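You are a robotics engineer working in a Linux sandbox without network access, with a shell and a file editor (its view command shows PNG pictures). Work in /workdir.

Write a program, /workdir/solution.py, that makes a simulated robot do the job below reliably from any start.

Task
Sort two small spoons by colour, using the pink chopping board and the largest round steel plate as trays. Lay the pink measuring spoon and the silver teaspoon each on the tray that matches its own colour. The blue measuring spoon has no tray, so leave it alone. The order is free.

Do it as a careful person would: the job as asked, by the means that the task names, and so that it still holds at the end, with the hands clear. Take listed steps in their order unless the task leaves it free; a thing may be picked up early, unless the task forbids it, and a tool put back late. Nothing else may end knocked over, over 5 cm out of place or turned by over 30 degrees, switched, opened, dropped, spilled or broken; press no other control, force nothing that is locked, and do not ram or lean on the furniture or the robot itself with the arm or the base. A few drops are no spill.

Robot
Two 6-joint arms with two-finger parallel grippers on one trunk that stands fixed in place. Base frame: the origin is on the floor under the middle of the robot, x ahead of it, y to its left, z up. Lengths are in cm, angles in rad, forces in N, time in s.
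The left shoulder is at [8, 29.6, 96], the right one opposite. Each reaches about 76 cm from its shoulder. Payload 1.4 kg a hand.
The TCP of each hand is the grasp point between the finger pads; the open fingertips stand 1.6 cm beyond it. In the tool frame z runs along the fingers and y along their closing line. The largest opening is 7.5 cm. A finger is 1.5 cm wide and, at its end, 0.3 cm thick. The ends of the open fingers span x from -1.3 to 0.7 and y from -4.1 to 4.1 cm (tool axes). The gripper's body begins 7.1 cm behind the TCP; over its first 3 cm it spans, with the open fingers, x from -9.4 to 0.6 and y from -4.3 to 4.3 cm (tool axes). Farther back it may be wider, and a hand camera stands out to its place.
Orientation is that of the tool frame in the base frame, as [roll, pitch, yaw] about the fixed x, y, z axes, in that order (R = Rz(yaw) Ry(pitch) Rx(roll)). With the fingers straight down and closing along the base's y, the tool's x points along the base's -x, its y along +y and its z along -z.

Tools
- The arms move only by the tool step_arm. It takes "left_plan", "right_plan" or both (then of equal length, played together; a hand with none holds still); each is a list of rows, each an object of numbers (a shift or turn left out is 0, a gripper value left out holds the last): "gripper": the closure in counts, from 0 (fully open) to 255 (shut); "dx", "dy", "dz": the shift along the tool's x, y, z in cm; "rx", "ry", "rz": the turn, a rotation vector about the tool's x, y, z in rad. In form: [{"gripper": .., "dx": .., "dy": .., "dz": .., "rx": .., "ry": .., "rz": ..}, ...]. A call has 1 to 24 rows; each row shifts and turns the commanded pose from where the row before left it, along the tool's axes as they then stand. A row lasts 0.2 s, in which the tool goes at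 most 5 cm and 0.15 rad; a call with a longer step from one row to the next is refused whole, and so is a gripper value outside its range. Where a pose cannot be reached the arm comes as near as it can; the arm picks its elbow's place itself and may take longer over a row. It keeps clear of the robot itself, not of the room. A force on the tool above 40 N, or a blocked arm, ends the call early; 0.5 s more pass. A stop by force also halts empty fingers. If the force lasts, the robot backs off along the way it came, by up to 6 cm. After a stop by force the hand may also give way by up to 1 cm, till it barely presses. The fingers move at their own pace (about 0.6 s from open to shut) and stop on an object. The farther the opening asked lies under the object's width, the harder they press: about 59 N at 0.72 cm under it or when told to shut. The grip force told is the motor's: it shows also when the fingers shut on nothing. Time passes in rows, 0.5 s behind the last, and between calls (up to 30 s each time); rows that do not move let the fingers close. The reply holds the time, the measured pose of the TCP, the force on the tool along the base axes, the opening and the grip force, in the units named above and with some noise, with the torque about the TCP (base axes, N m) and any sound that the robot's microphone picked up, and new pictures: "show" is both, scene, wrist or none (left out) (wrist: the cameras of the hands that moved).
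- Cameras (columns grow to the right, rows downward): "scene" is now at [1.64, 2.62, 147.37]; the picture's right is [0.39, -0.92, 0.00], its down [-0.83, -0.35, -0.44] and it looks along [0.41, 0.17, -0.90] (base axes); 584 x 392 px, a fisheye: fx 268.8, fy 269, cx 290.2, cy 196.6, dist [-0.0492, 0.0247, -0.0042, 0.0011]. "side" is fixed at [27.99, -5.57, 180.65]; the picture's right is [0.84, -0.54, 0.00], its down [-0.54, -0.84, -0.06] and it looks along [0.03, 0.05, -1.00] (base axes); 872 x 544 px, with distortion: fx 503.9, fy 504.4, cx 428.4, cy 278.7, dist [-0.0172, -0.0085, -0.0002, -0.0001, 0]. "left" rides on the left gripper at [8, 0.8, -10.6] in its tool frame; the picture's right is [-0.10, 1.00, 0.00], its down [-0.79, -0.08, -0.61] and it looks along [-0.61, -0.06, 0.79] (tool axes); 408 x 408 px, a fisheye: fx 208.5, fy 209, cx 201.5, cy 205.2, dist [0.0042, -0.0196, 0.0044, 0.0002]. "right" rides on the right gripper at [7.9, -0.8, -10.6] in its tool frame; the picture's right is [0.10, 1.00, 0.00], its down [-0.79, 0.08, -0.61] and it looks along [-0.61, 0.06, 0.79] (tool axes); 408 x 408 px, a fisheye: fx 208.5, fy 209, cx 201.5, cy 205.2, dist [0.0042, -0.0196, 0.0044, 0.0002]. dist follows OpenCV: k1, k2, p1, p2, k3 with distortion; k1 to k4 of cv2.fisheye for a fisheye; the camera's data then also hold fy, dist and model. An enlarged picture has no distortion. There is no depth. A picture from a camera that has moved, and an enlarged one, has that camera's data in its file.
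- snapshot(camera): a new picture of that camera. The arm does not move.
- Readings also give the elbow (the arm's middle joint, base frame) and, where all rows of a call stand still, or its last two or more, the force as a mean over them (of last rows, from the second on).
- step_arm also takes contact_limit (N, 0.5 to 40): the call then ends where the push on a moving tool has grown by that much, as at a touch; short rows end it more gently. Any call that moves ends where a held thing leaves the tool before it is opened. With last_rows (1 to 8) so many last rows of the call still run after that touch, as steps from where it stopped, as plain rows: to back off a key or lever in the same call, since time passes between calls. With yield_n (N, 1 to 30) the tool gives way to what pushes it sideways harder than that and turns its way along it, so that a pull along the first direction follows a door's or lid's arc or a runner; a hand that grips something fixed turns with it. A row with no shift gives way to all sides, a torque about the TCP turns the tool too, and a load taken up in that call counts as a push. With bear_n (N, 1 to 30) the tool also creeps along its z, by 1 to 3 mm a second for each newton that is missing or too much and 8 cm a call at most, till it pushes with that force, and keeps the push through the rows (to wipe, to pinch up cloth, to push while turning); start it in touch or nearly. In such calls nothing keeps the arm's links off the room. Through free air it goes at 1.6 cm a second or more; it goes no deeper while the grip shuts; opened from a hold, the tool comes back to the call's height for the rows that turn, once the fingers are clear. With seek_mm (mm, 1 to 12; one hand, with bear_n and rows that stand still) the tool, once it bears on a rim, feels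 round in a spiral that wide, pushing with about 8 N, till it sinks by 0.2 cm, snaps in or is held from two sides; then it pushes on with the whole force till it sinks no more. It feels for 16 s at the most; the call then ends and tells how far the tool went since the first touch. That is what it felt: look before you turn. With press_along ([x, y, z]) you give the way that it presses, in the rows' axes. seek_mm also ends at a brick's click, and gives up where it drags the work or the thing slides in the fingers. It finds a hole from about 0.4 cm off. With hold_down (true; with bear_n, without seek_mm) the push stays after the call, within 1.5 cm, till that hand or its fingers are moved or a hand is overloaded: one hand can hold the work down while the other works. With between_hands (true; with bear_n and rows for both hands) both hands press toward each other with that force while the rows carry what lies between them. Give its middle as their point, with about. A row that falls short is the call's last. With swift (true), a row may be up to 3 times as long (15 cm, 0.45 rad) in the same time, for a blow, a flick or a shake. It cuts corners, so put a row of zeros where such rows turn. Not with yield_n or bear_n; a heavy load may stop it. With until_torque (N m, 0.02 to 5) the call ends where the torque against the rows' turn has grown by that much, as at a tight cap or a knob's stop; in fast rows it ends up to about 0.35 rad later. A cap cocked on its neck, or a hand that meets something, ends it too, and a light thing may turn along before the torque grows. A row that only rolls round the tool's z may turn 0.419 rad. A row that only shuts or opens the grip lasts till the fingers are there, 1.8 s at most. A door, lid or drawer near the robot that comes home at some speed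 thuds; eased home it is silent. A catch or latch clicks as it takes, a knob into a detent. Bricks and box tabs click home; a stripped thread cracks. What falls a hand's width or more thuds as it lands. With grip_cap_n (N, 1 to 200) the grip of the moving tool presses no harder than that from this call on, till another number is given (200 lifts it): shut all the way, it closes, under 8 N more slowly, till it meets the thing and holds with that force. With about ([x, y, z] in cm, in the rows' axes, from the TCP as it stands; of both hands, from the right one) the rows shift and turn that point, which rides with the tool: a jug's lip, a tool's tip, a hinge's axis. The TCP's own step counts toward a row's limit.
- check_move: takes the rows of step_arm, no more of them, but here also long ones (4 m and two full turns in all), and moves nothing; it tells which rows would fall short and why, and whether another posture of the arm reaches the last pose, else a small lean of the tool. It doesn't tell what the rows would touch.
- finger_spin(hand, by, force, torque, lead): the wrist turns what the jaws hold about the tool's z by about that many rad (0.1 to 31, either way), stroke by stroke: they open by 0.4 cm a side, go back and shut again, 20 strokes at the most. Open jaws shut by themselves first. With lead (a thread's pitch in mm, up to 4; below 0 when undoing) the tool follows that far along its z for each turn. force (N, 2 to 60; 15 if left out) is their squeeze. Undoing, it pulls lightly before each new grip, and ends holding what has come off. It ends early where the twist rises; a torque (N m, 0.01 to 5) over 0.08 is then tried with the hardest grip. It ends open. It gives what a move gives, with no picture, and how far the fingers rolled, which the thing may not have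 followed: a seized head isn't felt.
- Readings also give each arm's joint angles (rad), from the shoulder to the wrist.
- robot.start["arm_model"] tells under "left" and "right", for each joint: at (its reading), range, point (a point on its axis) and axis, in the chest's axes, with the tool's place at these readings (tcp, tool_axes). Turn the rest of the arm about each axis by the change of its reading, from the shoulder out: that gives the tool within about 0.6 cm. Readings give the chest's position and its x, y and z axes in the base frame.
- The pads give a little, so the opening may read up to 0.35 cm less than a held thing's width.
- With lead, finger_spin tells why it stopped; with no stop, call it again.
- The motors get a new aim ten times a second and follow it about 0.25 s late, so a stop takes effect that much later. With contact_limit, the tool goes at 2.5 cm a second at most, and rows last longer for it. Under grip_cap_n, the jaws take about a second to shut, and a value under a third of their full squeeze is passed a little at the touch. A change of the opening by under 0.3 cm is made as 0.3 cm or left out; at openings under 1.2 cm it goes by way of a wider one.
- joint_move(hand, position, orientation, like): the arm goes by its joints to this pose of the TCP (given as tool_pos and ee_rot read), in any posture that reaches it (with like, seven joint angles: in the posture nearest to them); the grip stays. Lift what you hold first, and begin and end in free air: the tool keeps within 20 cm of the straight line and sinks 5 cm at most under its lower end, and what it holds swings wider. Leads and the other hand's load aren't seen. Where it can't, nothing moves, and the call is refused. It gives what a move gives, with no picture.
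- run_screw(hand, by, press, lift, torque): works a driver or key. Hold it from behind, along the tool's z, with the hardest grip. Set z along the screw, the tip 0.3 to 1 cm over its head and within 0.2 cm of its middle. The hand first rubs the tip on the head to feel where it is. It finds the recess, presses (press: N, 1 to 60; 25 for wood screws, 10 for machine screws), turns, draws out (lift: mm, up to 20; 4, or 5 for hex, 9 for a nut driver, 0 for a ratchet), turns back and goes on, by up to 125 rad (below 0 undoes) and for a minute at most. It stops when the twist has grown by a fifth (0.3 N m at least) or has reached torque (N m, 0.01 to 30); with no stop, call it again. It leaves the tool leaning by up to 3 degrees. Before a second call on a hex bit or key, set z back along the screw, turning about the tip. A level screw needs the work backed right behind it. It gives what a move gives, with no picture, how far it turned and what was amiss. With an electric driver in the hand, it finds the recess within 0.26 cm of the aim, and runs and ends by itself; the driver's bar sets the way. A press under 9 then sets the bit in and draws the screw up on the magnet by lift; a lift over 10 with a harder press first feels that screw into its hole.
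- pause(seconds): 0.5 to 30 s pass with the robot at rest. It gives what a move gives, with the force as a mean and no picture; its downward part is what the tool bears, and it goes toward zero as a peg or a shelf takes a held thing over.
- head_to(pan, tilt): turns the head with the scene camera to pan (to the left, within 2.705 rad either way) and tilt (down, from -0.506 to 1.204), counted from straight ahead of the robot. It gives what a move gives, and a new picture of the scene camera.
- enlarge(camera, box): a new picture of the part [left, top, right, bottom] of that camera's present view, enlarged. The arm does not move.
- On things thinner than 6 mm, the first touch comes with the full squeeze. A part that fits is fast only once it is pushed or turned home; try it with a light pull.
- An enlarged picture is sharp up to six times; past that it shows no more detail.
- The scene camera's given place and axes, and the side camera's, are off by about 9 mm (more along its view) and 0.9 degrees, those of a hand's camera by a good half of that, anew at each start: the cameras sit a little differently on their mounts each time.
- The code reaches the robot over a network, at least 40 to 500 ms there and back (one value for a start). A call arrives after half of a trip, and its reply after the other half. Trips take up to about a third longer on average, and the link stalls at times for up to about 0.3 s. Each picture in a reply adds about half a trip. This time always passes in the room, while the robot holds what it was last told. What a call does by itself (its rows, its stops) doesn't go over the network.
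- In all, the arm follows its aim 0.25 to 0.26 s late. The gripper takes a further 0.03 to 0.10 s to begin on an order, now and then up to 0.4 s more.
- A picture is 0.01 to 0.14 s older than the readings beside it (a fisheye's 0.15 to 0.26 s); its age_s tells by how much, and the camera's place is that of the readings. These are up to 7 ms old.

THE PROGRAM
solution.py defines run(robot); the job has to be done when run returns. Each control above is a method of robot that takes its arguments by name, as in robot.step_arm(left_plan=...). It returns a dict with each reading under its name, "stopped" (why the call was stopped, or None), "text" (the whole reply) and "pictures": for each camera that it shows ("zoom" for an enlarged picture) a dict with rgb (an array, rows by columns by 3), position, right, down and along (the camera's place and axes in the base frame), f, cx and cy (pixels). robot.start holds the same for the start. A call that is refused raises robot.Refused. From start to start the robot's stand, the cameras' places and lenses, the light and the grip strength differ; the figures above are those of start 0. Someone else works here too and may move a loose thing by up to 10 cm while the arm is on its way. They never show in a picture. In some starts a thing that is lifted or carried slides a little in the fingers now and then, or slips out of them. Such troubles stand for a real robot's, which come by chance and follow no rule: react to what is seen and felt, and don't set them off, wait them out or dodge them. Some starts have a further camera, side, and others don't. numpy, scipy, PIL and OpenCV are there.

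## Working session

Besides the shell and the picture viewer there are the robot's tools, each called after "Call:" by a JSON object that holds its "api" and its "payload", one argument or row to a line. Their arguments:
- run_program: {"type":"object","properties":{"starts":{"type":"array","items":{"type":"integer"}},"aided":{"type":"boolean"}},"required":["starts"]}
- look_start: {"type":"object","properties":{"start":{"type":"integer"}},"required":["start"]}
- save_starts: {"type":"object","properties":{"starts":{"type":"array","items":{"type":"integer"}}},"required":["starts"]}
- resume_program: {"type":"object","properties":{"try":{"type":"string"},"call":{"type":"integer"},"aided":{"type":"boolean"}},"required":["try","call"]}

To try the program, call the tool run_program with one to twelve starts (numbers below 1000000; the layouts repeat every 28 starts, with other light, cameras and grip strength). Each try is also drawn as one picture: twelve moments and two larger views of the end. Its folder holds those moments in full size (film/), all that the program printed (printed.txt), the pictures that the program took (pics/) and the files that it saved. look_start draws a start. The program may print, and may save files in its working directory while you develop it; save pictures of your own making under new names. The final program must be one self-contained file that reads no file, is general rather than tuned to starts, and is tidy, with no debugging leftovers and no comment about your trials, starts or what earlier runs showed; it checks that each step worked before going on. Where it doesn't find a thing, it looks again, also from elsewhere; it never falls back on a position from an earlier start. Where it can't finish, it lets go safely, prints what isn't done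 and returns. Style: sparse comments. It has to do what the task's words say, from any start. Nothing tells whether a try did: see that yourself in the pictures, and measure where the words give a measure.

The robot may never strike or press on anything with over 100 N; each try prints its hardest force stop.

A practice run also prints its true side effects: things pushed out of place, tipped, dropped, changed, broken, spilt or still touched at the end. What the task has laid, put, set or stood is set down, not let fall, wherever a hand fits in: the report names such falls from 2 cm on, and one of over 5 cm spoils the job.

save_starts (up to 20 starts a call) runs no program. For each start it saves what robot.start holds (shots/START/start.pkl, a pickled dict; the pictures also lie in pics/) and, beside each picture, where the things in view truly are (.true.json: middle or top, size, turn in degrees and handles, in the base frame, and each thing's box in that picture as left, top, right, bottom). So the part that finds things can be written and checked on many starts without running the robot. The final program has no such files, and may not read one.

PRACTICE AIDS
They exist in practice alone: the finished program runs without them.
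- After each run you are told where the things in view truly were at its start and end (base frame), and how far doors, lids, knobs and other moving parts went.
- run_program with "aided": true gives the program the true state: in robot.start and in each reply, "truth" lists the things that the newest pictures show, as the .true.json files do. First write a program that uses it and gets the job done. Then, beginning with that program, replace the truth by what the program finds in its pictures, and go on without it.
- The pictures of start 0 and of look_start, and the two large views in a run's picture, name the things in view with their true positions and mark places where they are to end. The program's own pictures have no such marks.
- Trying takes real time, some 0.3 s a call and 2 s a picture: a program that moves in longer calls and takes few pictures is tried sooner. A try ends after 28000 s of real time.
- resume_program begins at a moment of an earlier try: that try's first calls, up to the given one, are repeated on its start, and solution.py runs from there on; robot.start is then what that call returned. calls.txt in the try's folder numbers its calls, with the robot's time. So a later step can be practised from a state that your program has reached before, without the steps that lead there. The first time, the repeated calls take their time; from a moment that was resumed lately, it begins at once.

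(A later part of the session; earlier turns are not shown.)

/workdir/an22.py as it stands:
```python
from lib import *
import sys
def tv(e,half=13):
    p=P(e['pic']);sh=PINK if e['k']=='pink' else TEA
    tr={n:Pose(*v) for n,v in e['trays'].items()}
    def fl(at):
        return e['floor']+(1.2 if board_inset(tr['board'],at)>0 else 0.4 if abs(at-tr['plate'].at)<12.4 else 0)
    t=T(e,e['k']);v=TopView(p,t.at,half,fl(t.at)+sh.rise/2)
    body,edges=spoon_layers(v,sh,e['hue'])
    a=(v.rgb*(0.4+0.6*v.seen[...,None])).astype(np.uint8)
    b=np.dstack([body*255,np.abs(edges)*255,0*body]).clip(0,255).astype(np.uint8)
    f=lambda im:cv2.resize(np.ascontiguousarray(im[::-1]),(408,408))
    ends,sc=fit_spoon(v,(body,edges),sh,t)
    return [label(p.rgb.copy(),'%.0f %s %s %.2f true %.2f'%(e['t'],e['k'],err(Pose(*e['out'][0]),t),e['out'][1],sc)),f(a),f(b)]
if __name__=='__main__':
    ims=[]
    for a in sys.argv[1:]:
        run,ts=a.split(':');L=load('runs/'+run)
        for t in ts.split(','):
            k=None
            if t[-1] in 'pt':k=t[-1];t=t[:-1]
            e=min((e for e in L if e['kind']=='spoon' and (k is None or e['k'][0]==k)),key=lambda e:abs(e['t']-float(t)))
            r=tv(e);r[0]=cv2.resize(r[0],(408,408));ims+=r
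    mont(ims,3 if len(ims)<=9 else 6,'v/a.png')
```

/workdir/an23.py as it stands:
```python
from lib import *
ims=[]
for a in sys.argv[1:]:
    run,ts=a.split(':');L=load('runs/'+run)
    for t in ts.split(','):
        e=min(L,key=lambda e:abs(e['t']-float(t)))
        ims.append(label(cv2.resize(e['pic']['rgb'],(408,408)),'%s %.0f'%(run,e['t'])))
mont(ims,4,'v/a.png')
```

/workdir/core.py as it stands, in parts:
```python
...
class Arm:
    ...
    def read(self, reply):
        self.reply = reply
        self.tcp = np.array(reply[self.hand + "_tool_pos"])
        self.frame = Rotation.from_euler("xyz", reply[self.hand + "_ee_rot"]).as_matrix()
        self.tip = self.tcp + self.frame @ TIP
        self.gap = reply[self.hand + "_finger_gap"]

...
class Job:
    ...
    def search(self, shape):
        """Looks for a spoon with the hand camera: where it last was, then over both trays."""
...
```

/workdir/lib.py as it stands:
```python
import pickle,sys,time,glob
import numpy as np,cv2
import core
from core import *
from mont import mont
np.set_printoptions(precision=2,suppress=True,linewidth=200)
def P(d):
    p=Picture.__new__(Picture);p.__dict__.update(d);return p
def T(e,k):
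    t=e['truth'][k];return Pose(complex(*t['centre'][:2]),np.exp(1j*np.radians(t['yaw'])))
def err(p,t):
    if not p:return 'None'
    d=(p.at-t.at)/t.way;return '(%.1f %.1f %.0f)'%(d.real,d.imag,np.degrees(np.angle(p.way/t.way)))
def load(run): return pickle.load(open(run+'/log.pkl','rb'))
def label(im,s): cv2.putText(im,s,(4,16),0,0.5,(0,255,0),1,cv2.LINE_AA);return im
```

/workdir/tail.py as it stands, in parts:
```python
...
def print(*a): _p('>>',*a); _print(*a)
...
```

```bash
cd /workdir && for d in runs/009_*; do echo "== $d oracle=$(grep -c ORACLE $d/trace.txt)"; grep -h 'mount\|z 7[0-9.]* \[ *-\?[0-9]*\.[0-9]' $d/trace.txt | cut -c1-110 | head -4;  grep -h 'TRUTH \(tea\|pink\)' $d/trace.txt | cut -c1-100 | tail -n +3 | awk '{printf "%s %s %s%s%s %s %s | ", $1,$3,$4,$5,$6,$7,$8} END{print ""}'; done
```

```text
== runs/009_start10 oracle=3
  18.4 mount [-0.05  0.54  0.  ]
  19.5 board (63.2 19.7 136) err(0.3 0.2 -179) z 77.00 [1.24 0.81 0.  ] 0.0s
58.8 tea [37.0,2.3,81.1] -60.0 4 | 61.1 tea [36.8,-0.2,81.7] -60.0 4 | 79.5 tea [37.2,-0.8,77.1] -60.0 4 | 92.6 pink [43.6,0.2,77.2] -45.0 20 | 92.6 tea [36.5,-1.2,77.1] -60.0 0 | 136.0 pink [58.9,19.3,81.6] -45.0 20 | 148.2 pink [59.1,19.3,78.7] -45.0 21 | 159.2 pink [59.1,19.2,78.1] -46.0 20 | 
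== runs/009_start11 oracle=8
  16.1 mount None
  17.1 board (59.8 15.3 134) err(1.0 -0.4 179) z 76.52 [-0.45 -2.4   0.  ] 0.1s
  19.4 mount [0.25 0.16 0.21]
  20.4 board (59.8 15.7 134) err(0.7 -0.1 179) z 76.24 [-0.19 -2.45  0.  ] 0.0s
26.8 tea [62.3,13.3,77.9] -42.0 13 | 142.5 tea [33.6,-3.5,81.0] -59.0 10 | 158.3 tea [33.9,-3.9,77.1] -59.0 9 | 170.7 pink [41.4,-2.6,77.2] -45.0 20 | 170.7 tea [34.3,-3.7,77.1] -59.0 18 | 195.7 pink [41.6,-2.8,77.2] -46.0 20 | 195.7 tea [34.5,-3.9,77.1] -60.0 18 | 218.2 pink [56.6,15.8,81.4] -47.0 21 | 218.2 tea [34.1,-4.1,77.1] -61.0 18 | 234.8 pink [56.5,15.9,78.2] -47.0 21 | 
== runs/009_start12 oracle=1
  15.1 mount [-0.5   0.09 -0.38]
  16.2 board (62.8 19.9 136) err(-0.2 -0.0 -179) z 76.36 [-3.19 -6.5   0.  ] 0.0s
20.0 tea [54.2,13.5,77.9] -58.0 13 | 53.1 tea [35.9,0.5,81.5] -60.0 18 | 55.5 tea [38.1,1.3,82.2] -60.0 17 | 72.9 tea [38.5,1.0,77.1] -60.0 18 | 85.1 pink [44.8,1.0,77.2] -45.0 20 | 85.1 tea [39.0,1.3,77.1] -60.0 13 | 129.2 pink [55.5,13.5,81.4] -34.0 85 | 129.2 tea [38.7,0.8,77.1] -60.0 18 | 139.9 pink [55.4,13.5,79.0] -34.0 85 | 150.2 pink [55.8,14.1,78.1] -34.0 20 | 
== runs/009_start13 oracle=4
  16.8 mount [-0.03 -0.21 -0.04]
  17.9 board (59.5 16.4 137) err(0.0 0.1 -178) z 76.73 [ 0.46 -0.28  0.  ] 0.0s
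58.6 tea [34.3,-3.4,80.8] -60.0 2 | 75.6 tea [34.7,-4.0,77.1] -60.0 0 | 88.5 pink [40.0,-3.3,77.2] -45.0 20 | 88.5 tea [34.0,-4.5,77.1] -60.0 0 | 132.3 pink [58.7,17.6,82.2] -45.0 23 | 132.3 tea [34.4,-4.4,77.1] -60.0 0 | 148.6 pink [58.8,17.6,78.1] -45.0 24 | 
== runs/009_start2 oracle=4
  15.7 mount [ 0.52 -0.36  0.38]
  16.7 board (59.9 15.3 134) err(1.1 -0.4 179) z 76.47 [1.24 2.32 0.  ] 0.0s
53.9 tea [33.4,-2.7,80.6] -60.0 9 | 71.0 tea [33.9,-3.3,77.1] -60.0 9 | 83.1 pink [40.0,-3.3,77.2] -45.0 20 | 83.1 tea [33.0,-3.7,77.1] -60.0 18 | 108.4 pink [40.2,-3.6,77.2] -45.0 20 | 108.4 tea [33.2,-4.0,77.1] -60.0 18 | 124.7 pink [57.5,17.8,81.6] -46.0 17 | 124.7 tea [33.4,-3.8,77.1] -59.0 18 | 139.0 pink [57.8,17.8,78.1] -46.0 18 | 
== runs/009_start3 oracle=4
  18.8 mount None
  20.2 board (56.1 18.5 134) err(1.0 -0.8 179) z 76.14 [-3.23 -1.99  0.  ] 0.0s
  23.2 mount None
  24.6 board (56.0 18.7 134) err(0.9 -0.7 179) z 76.14 [-3.29 -2.03  0.  ] 0.0s
79.5 tea [28.3,1.8,80.7] -62.0 12 | 83.4 tea [30.6,-0.9,80.9] -62.0 11 | 104.4 tea [31.2,-1.4,77.1] -61.0 6 | 118.9 pink [37.6,0.9,77.2] -45.0 20 | 118.9 tea [31.6,-1.1,77.1] -61.0 0 | 168.7 pink [53.2,23.4,81.2] -44.0 12 | 171.5 pink [54.7,21.7,81.3] -44.0 12 | 190.6 pink [55.0,21.6,78.1] -44.0 8 | 
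== runs/009_start4 oracle=0
  18.9 mount [-0.23  0.67 -0.13]
  20.2 board (62.9 19.5 133) err(0.2 -0.2 178) z 76.88 [-2.74 -1.23  0.  ] 0.0s
62.9 tea [37.9,0.4,81.0] -63.0 16 | 82.8 tea [38.3,0.0,77.1] -63.0 16 | 96.5 pink [44.9,0.9,77.2] -45.0 20 | 96.5 tea [38.7,0.2,77.1] -64.0 18 | 149.1 pink [58.7,19.1,82.7] -46.0 22 | 167.8 pink [58.7,19.1,78.1] -46.0 24 | 
== runs/009_start5 oracle=2
  17.3 mount [0.26 0.09 0.21]
  18.4 board (59.6 15.9 133) err(0.4 -0.2 178) z 76.28 [-1.83 -2.69  0.  ] 0.0s
53.8 tea [32.1,-5.1,80.9] -61.0 4 | 55.9 tea [33.6,-3.4,81.0] -60.0 4 | 72.6 tea [34.2,-3.6,77.1] -60.0 3 | 84.8 pink [41.3,-2.5,77.2] -45.0 20 | 84.8 tea [34.8,-3.3,77.1] -60.0 5 | 126.6 pink [58.1,15.3,81.3] -46.0 22 | 126.6 tea [34.6,-3.5,77.1] -61.0 0 | 128.8 pink [57.3,18.1,80.2] -45.0 22 | 141.7 pink [57.6,18.1,78.1] -45.0 25 | 
== runs/009_start6 oracle=4
  16.8 mount [0.15 0.15 0.13]
  18.0 board (55.5 19.8 135) err(-0.3 -0.3 -180) z 76.70 [ 1.83 -3.74  0.  ] 0.0s
58.8 tea [29.0,0.1,81.2] -60.0 1 | 77.7 pink [37.3,0.5,77.2] -45.0 20 | 77.7 tea [29.3,-0.6,77.1] -60.0 1 | 90.8 pink [37.9,0.7,77.2] -45.0 20 | 90.8 tea [30.1,-0.1,77.1] -60.0 13 | 119.0 tea [30.3,-0.3,77.1] -60.0 13 | 136.1 pink [54.1,20.8,81.9] -42.0 24 | 136.1 tea [30.0,-0.4,77.1] -61.0 13 | 151.9 pink [54.7,21.0,78.4] -42.0 24 | 163.2 pink [54.7,21.1,78.1] -42.0 20 | 
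== runs/009_start7 oracle=0
  17.9 mount [0.14 0.22 0.12]
  19.2 board (62.6 18.8 129) err(0.5 -0.9 174) z 76.90 [-2.44  1.37  0.  ] 0.0s
61.0 tea [37.4,-0.1,80.8] -45.0 4 | 81.1 tea [37.9,-0.7,77.1] -45.0 2 | 94.4 pink [44.7,1.1,77.2] -46.0 20 | 94.4 tea [38.6,-0.1,77.1] -44.0 13 | 141.4 pink [59.4,19.6,82.1] -44.0 21 | 159.3 pink [59.6,19.8,78.1] -44.0 22 | 
== runs/009_start8 oracle=3
  17.7 mount [0.27 0.03 0.21]
  19.0 board (59.7 16.0 136) err(0.5 0.0 -179) z 76.79 [-0.3   1.08  0.  ] 0.0s
69.3 tea [35.2,-2.5,81.0] -64.0 14 | 72.0 tea [34.4,-4.3,81.8] -49.0 13 | 92.0 tea [34.7,-4.8,77.1] -49.0 14 | 105.3 pink [40.1,-3.3,77.2] -45.0 20 | 105.3 tea [34.1,-5.4,77.1] -50.0 0 | 151.7 pink [58.4,17.2,81.4] -44.0 30 | 151.7 tea [34.4,-5.2,77.1] -49.0 0 | 167.0 pink [59.1,17.0,78.9] -44.0 33 | 178.4 pink [59.1,17.1,78.1] -44.0 20 | 
== runs/009_start9 oracle=2
  16.5 mount [-0.04 -0.14 -0.04]
  17.6 board (56.1 19.6 135) err(0.3 -0.0 -180) z 76.82 [2.23 0.38 0.  ] 0.0s
57.0 tea [30.3,0.7,81.0] -60.0 6 | 74.1 tea [30.4,0.4,77.1] -60.0 6 | 86.9 pink [36.6,0.2,77.2] -45.0 20 | 86.9 tea [29.7,-0.3,77.1] -60.0 18 | 129.3 pink [54.9,20.4,82.1] -43.0 20 | 147.0 pink [55.3,20.4,78.1] -44.0 23 | 
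```

```bash
cd /workdir && awk '$1>=12 && $1<=110' runs/009_start11/trace.txt | cut -c1-140 | grep -v PLAN_
```

```text
  12.1    #7 l 3 [24.1  43.96 97.95] F [-0.2, -1.4, -1.6] gap 3.44 0.0  
  15.1    #8 l 12 [50.46 22.09 89.53] F [-9.7, 1.4, -1.8] gap 3.44 0.1  
  16.1    #9 l 2 [50.47 22.06 89.55] F [-5.8, 1.3, -2.2] gap 3.44 0.1  
  16.1 mount None
  17.1    #10 l 2 [50.48 22.06 89.55] F [-5.6, 1.3, -1.3] gap 3.44 0.0  
  17.1 board~ (57.0 14.8 135) err(-0.6 -2.8 -180) 0.7s
  17.1 board (59.8 15.3 134) err(1.0 -0.4 179) z 76.52 [-0.45 -2.4   0.  ] 0.1s
  18.4    #11 l 2 [51.99 25.42 89.49] F [-7.0, -0.4, -1.3] gap 3.44 0.1  
  19.4    #12 l 2 [52.   25.44 89.5 ] F [-5.9, 1.0, -1.8] gap 3.44 0.1  
  19.4 mount [0.25 0.16 0.21]
  20.4    #13 l 2 [52.   25.44 89.5 ] F [-5.6, 0.3, -0.9] gap 3.44 0.1  
  20.4 board~ (57.0 15.4 135) err(-1.1 -2.4 -180) 0.5s
  20.4 board (59.8 15.7 134) err(0.7 -0.1 179) z 76.24 [-0.19 -2.45  0.  ] 0.0s
  20.4 PICK teaspoon
  21.8    #14 l 3 [52.01 25.44 89.5 ] F [-5.9, -0.2, -2.1] gap 3.44 0.0  
  21.8   plan (57.7+14.8j) -43.0 [18.] 0.0s
  23.2    #15 l 4 [55.35 17.09 84.17] F [-14.5, 4.0, -2.5] gap 3.44 0.0  
  24.2    #16 l 2 [55.37 16.95 84.2 ] F [-6.9, 0.6, -1.1] gap 3.44 0.0  
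  24.2 board~ (59.8 15.7 134) err(0.7 -0.1 179) 0.1s
  24.2 spoon tea hand (57.9 13.3 -46) 0.63 err(1.0 -0.2 -1) 0.6s
  24.2   plan (57.3+14j) -46.0 [18.] 0.0s
  25.9    #17 l 2 [57.32 14.2  80.03] F [-10.4, 3.0, 0.5] gap 3.44 0.2  
  26.8       TRUTH tea [62.3, 13.3, 77.9] -42.0 13 [76.9, 79.0]
  26.8    #18 l 2 [57.31 14.19 80.02] F [-3.6, 1.6, 1.2] gap 3.44 0.1  
  26.8 spoon tea hand (46.5 -1.3 -68) 0.59 err(-1.9 -21.5 -26) 0.5s
  26.8 ORACLE (62.1 13.4 143) err(-0.3 -0.1 -175)
  26.8   plan (62.1+13.4j) -37.0 [28.] 0.1s
  29.0    #19 l 3 [59.65 15.3  82.93] F [10.7, -3.0, -0.5] gap 3.44 0.1  
  30.0    #20 l 2 [59.65 15.31 82.9 ] F [6.7, -1.5, -0.1] gap 3.44 0.0  
  30.0 board~ (60.8 15.7 134) err(1.4 0.6 179) 0.1s
  30.0 spoon tea hand (46.8 -1.3 -66) 0.67 err(-1.8 -21.2 -24) 0.5s
  30.0 ORACLE (63.2 12.7 -41) err(1.1 0.2 1)
  30.0   plan (62.5+13.3j) -41.0 [30.] 0.1s
  31.9    #21 l 1 [60.21 15.22 83.09] F [8.2, -1.9, 0.1] gap 3.44 0.0  
  32.8    #22 l 2 [60.21 15.23 83.09] F [7.2, -1.5, 1.0] gap 3.44 0.1  
  32.8 board~ (60.8 15.7 134) err(1.4 0.6 179) 0.2s
  32.8 spoon tea hand (46.8 -1.1 -64) 0.52 err(-1.9 -21.1 -22) 0.5s
  32.8 ORACLE (62.2 13.5 -40) err(-0.2 0.1 2)
  32.8   plan (61.5+14.1j) -40.0 [28.] 0.1s
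  34.9    #23 l 2 [61.68 14.37 79.93] F [-16.3, 3.3, 0.2] gap 3.44 0.1  
  35.6    #24 l 1 [61.68 13.96 79.87] F [-3.0, 0.8, 1.0] gap 3.44 0.0  
  36.6    #25 l 2 [61.68 13.96 79.86] F [-7.7, 1.9, 0.3] gap 3.44 0.0  
  36.6 spoon tea hand (63.6 11.8 -43) 0.56 err(1.9 -0.2 -1) 0.5s
  36.6   plan (62.9+12.5j) -43.0 [32.] 0.2s
  38.2    #26 l 1 [63.23 12.84 79.93] F [-10.0, 2.9, 1.9] gap 3.44 0.0  
  39.0    #27 l 1 [62.6  12.44 78.34] F [14.3, -2.1, -1.4] gap 3.44 0.0  
  39.8    #28 l 1 [63.33 12.29 79.92] F [-5.4, 1.5, 0.3] gap 3.44 0.0  
  40.6    #29 l 1 [62.37 12.41 78.08] F [8.2, -1.1, -1.4] gap 3.44 0.0  
  41.6    #30 l 2 [62.42 12.37 78.18] F [8.0, -1.5, -1.2] gap 3.44 0.1  
  41.6 spoon tea hand (47.5 -6.3 85) 0.62 err(2.1 -24.4 127) 0.5s
  41.6 ORACLE (62.0 13.3 -39) err(-0.2 -0.2 3)
  41.6   plan (61.3+13.9j) -39.0 [26.] 0.1s
  43.4    #31 l 2 [62.46 12.27 79.63] F [2.5, -0.7, -2.6] gap 3.44 0.0  
  44.4    #32 l 2 [61.67 13.63 80.16] F [4.9, -1.3, 0.1] gap 3.44 0.1  
  45.2    #33 l 1 [60.34 13.89 77.84] F [12.5, -2.4, -2.1] gap 3.44 0.0  
  46.4    #34 l 3 [61.77 13.65 80.97] F [-3.0, 1.3, 0.3] gap 3.44 0.1  [('left hand out of reach, approached as far as the arm can', "row 3 
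  47.4    #35 l 2 [61.77 13.65 80.96] F [-3.3, 0.6, 1.2] gap 3.44 0.0  
  47.4 spoon tea hand (65.0 10.6 -43) 0.56 err(3.8 -0.2 -1) 0.5s
  47.4   plan (64.3+11.2j) -43.0 [36.] 0.2s
  49.1    #36 l 2 [61.6  13.27 81.94] F [10.3, -3.8, 0.2] gap 3.44 0.0  
  50.1    #37 l 2 [61.49 13.31 81.77] F [-0.5, 0.2, -2.7] gap 3.44 0.1  
  50.1 board~ (61.2 15.7 134) err(1.7 0.9 179) 0.1s
  50.1 spoon tea hand (62.3 13.4 -40) 0.53 err(-0.1 0.1 2) 0.5s
  50.1   plan (61.6+14j) -40.0 [28.] 0.1s
  51.8    #38 l 2 [58.71 15.98 81.85] F [-0.2, 0.1, -1.7] gap 3.44 0.1  
  52.8    #39 l 2 [58.72 15.99 81.9 ] F [2.6, -1.1, -1.4] gap 3.44 0.0  
  52.8 board~ (60.4 16.3 134) err(0.7 0.8 179) 0.1s
  52.8 spoon tea hand (63.4 12.6 -39) 0.60 err(1.3 0.2 3) 0.5s
  52.8   plan (62.7+13.1j) -39.0 [30.] 0.1s
  54.8    #40 l 3 [62.3  13.46 78.79] F [-13.7, 3.1, -0.1] gap 3.44 0.1  
  55.6    #41 l 1 [62.94 13.16 79.04] F [-4.0, 1.8, 0.7] gap 3.44 0.0  
  56.6    #42 l 1 [62.12 13.2  77.62] F [11.2, -2.9, -2.8] gap 3.44 0.5  
  57.8    #43 l 3 [62.73 13.06 79.71] F [-2.6, 1.7, 1.2] gap 3.44 0.0  [('left hand out of reach, approached as far as the arm can', "row 3 
  58.8    #44 l 2 [62.74 13.06 79.72] F [-2.5, 1.2, 1.2] gap 3.44 0.1  
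  58.8 spoon tea hand (64.7 10.6 -44) 0.56 err(3.6 -0.4 -2) 0.5s
  58.8   plan (64.1+11.2j) -44.0 [36.] 0.3s
  60.6    #45 l 2 [63.75 11.57 78.06] F [12.3, -2.7, -1.5] gap 3.44 0.0  
  61.8    #46 l 3 [64.68 11.17 80.84] F [-8.1, 2.8, 0.1] gap 3.44 0.1  
  62.9    #47 l 3 [63.5  11.31 77.73] F [12.2, -2.6, -2.4] gap 3.44 0.1  
  64.3    #48 l 3 [64.69 11.18 80.76] F [-14.5, 3.5, 1.2] gap 3.44 0.0  
  65.3    #49 l 2 [64.56 11.14 80.47] F [-6.8, 1.5, 0.4] gap 3.44 0.1  
  65.3 spoon tea hand (64.3 11.3 -44) 0.52 err(2.8 -0.2 -2) 0.7s
  66.8    #50 l 2 [64.5  11.09 79.98] F [-7.1, 2.2, 1.0] gap 3.44 0.0  
  67.8    #51 l 2 [64.31 11.14 79.12] F [3.5, -0.2, 0.3] gap 3.44 0.2  
  68.8    #52 l 2 [64.45 11.08 79.05] F [3.5, -1.4, 0.3] gap 3.44 0.0  
  69.8    #53 l 2 [64.48 11.09 78.7 ] F [2.7, 0.0, 0.9] gap 3.44 0.0  
  70.8    #54 l 2 [64.45 11.08 78.2 ] F [-10.3, 4.4, 0.2] gap 3.44 0.0  
  71.9    #55 l 2 [64.57 11.08 78.08] F [-10.4, 2.8, 0.8] gap 3.44 0.0  
  73.0    #56 l 2 [64.63 11.14 77.71] F [-14.8, 3.8, 0.6] gap 3.44 0.0  
  74.0    #57 l 2 [64.7  11.06 77.51] F [-1.7, 0.4, 1.1] gap 3.44 0.2  
  75.0    #58 l 2 [64.68 11.09 77.09] F [-6.5, 1.5, 3.1] gap 3.43 0.0  
  75.9    #59 l 2 [64.66 11.04 77.07] F [4.6, -0.9, 4.1] gap 3.43 0.0  
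  76.9    #60 l 2 [64.69 11.09 77.09] F [5.5, -0.3, 4.0] gap 3.43 0.0  
  77.9    #61 l 2 [64.66 11.04 77.12] F [0.3, 0.1, 1.8] gap 3.43 0.1  
  78.9    #62 l 2 [64.66 11.04 77.11] F [0.2, 0.6, 2.4] gap 3.43 0.0  
  78.9 spoon tea hand (61.4 14.1 -37) 0.57 err(-1.2 -0.0 5) 0.5s
  80.6    #63 l 3 [64.63 11.05 78.96] F [4.4, -1.1, -1.0] gap 3.44 0.0  
  81.4    #64 l 1 [64.73 11.05 79.83] F [-8.4, 2.6, 0.8] gap 3.44 0.0  
  81.4   plan (60.7+14.6j) -37.0 [24.] 0.1s
  82.8    #65 l 4 [58.49 16.32 82.43] F [-4.3, -0.7, -0.7] gap 3.44 0.0  
  83.8    #66 l 2 [58.3  16.36 82.41] F [2.1, -0.8, -0.9] gap 3.44 0.0  
  83.8 board~ (60.0 15.9 134) err(0.7 0.2 179) 0.1s
  83.8 spoon tea hand (45.9 1.0 113) 0.64 err(-3.9 -20.1 155) 0.5s
  83.8 ORACLE (62.3 13.5 -40) err(-0.2 0.1 2)
  83.8   plan (61.6+14.1j) -40.0 [28.] 0.1s
  86.0    #67 l 3 [61.27 14.62 79.08] F [-9.7, 2.0, 0.2] gap 3.44 0.1  
  87.0    #68 l 2 [62.16 13.93 79.27] F [-6.8, 2.4, 0.5] gap 3.44 0.2  
  87.8    #69 l 1 [60.92 14.05 77.49] F [16.8, -4.4, -2.5] gap 3.44 0.1  
  89.0    #70 l 3 [62.07 13.84 80.15] F [-4.8, 1.1, 0.4] gap 3.44 0.1  
  90.0    #71 l 2 [62.08 13.86 80.17] F [-3.1, 0.7, 0.8] gap 3.44 0.0  
  90.0 spoon tea hand (64.6 10.8 -44) 0.61 err(3.4 -0.3 -2) 0.5s
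  90.0 >> Looking again: the teaspoon could not be gripped.
  90.0 WITHDRAW
  91.7    #72 l 3 [59.36 14.51 85.43] F [-1.7, 0.7, -0.7] gap 3.44 0.1  
  94.7    #73 l 12 [23.78 43.8  97.61] F [0.3, -0.3, -2.0] gap 3.44 0.2  
  94.7 SURVEY
  95.8 board (60.8 16.4 135) err(0.9 1.0 -180) z 78.53 [-0.  0.  0.] 0.0s
  95.8 plate (36.0 -2.8 0) err(0.4 0.4 45) 0.3s
  95.8 board (60.6 16.2 135) err(0.9 0.7 -180) z 78.62 [-0.  0.  0.] 0.0s
  95.8 plate (36.4 -2.8 0) err(0.7 0.7 45) 0.0s
  95.8 spoon tea zoom (47.3 3.5 -54) 0.51 err(-4.5 -17.3 -12) 1.6s
  95.8 ORACLE (63.4 13.3 -40) err(0.8 0.7 2)
  95.8 spoon pink zoom (42.1 -3.3 -46) 0.72 err(1.3 0.8 -1) 1.9s
  95.8 PICK teaspoon
 100.9    #76 l 3 [23.8  43.83 97.65] F [-0.3, -0.3, -2.4] gap 3.44 0.1  
 100.9   plan (62.7+13.9j) -40.0 [30.] 0.1s
 105.1    #77 l 17 [60.58 16.18 83.66] F [4.8, 0.0, 1.3] gap 3.44 0.2  
 106.1    #78 l 2 [60.57 16.18 83.63] F [-2.9, 0.9, 1.2] gap 3.44 0.0  
 106.1 board~ (60.8 15.6 132) err(1.5 0.4 177) 0.2s
 106.1 spoon tea hand (46.7 -1.5 -66) 0.64 err(-1.7 -21.4 -24) 0.5s
 106.1 ORACLE (63.1 12.2 -43) err(1.3 -0.3 -1)
 106.1   plan (62.4+12.8j) -43.0 [30.] 0.1s
 108.1    #79 l 2 [62.7  13.23 79.62] F [-12.6, 3.8, -0.1] gap 3.44 0.0  
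 108.9    #80 l 1 [61.76 12.9  77.82] F [7.8, -2.1, -1.6] gap 3.44 0.1  
```

```bash
cd /workdir && nproc && free -g | head -2 && cat > an24.py <<'E'
import re,glob,numpy as np
for d in sorted(glob.glob('runs/009_*')):
    L=open(d+'/trace.txt').read().split('\n')
    cal=[float(re.search(r' z ([0-9.]+)',l).group(1)) for l in L if ' board (' in l and not re.search(r'\[ ?-?0\. +-?0\. +-?0\.\]',l)]
    shut=[]
    for i,l in enumerate(L):
        m=re.search(r'#\d+ l 7 \[ *([-0-9.]+) +([-0-9.]+) +([-0-9.]+) *\].*gap ([0-9.]+) ([0-9.]+)',l)
        if m and float(m.group(5))>10: shut.append((float(m.group(3)),float(m.group(4))))
    rel=[]
    for i,l in enumerate(L):
        if 'RELEASE' in l:
            m=re.search(r'\[ *([-0-9.]+) +([-0-9.]+) +([-0-9.]+) *\]',L[i+1]);rel.append(float(m.group(3)))
    print(d,cal,shut,rel)
E
python an24.py; python an22.py 009_start11:27t,47t,79t 009_start3:19t,50t 009_start13:45t
```

```text
2
               total        used        free      shared  buff/cache   available
Mem:               3           0           3           0           0           3
runs/009_start10 [77.0] [(77.48, 0.51), (76.77, 1.16)] [76.75, 78.18]
runs/009_start11 [76.52, 76.24] [(77.22, 0.47), (76.51, 1.15)] [76.39, 77.27]
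runs/009_start12 [76.36] [(77.35, 0.47), (76.13, 1.18)] [75.98, 78.72]
runs/009_start13 [76.73] [(77.19, 0.53), (76.66, 1.08)] [76.72, 77.23]
runs/009_start2 [76.47] [(77.5, 0.51), (76.96, 1.09)] [76.97, 77.5]
runs/009_start3 [76.14, 76.14, 76.14, 76.14] [(76.96, 0.48), (76.35, 1.26)] [76.38, 76.96]
runs/009_start4 [76.88] [(77.06, 0.55), (76.53, 1.01)] [76.47, 77.14]
runs/009_start5 [76.28] [(77.35, 0.49), (76.32, 0.99)] [76.34, 77.27]
runs/009_start6 [76.7] [(76.91, 0.54), (76.07, 0.9)] [76.08, 76.98]
runs/009_start7 [76.9] [(77.3, 0.53), (76.57, 0.96)] [76.59, 77.3]
runs/009_start8 [76.79] [(77.46, 0.53), (76.9, 1.16)] [76.91, 77.95]
runs/009_start9 [76.82] [(77.32, 0.53), (76.73, 1.0)] [76.72, 77.32]
```

View /workdir/v/a.png

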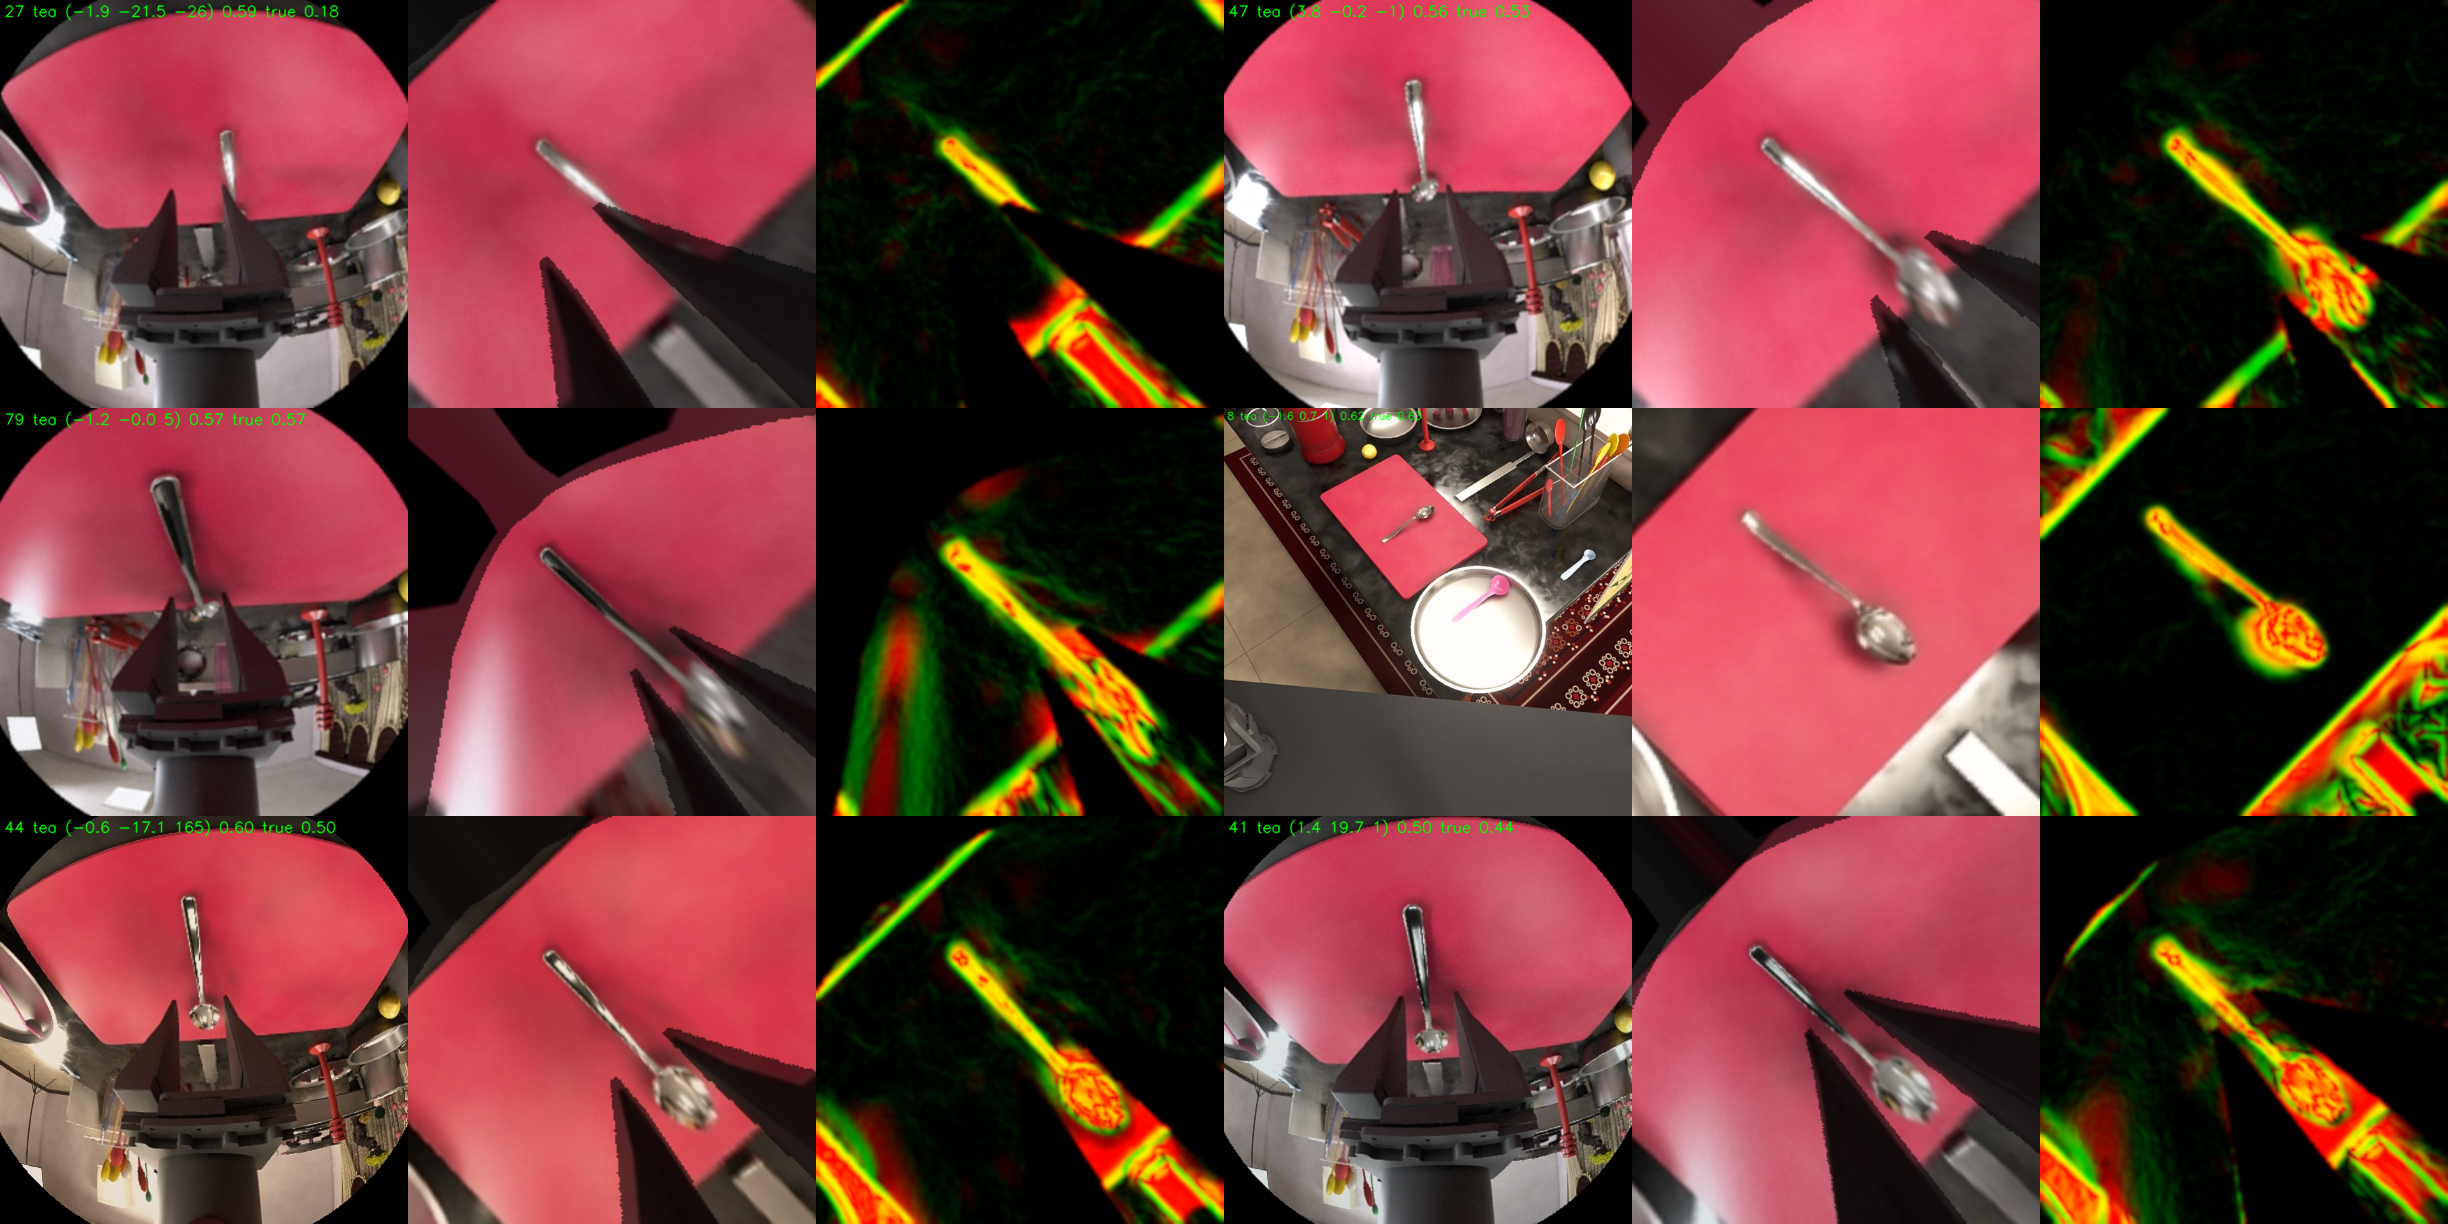

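```bash
cd /workdir && grep -h 'mount\|board (' runs/009_start3/trace.txt | head -12; for d in runs/009_*; do grep -h ' board (' $d/trace.txt | sed -n 2p | awk '{printf "%s ", $10}'; done; echo; python an23.py 009_start3:20,24.6,29,33 009_start11:17,20.4 009_start12:16 009_start7:19
```

```text
   8.5 board (55.4 21.5 135) err(-1.5 0.9 -180) z 80.17 [-0.  0.  0.] 0.0s
   8.5 board (55.1 21.4 136) err(-1.7 0.6 -179) z 80.14 [-0.  0.  0.] 0.0s
  18.8 mount None
  20.2 board (56.1 18.5 134) err(1.0 -0.8 179) z 76.14 [-3.23 -1.99  0.  ] 0.0s
  23.2 mount None
  24.6 board (56.0 18.7 134) err(0.9 -0.7 179) z 76.14 [-3.29 -2.03  0.  ] 0.0s
  27.3 mount None
  28.7 board (55.9 18.4 134) err(1.0 -1.0 179) z 76.14 [-3.59 -1.75  0.  ] 0.0s
  31.7 mount [-0.13  0.19 -0.08]
  33.0 board (56.6 18.9 134) err(1.2 -0.1 179) z 76.14 [-2.72 -1.87  0.  ] 0.0s
 118.9 board (55.4 21.6 135) err(-1.6 1.0 -180) z 79.96 [-0.  0.  0.] 0.0s
 118.9 board (55.2 21.4 136) err(-1.7 0.6 -179) z 80.12 [-0.  0.  0.] 0.0s
75.99 78.59 77.40 76.48 75.80 80.14 77.09 76.10 77.18 77.80 77.35 75.80 
```

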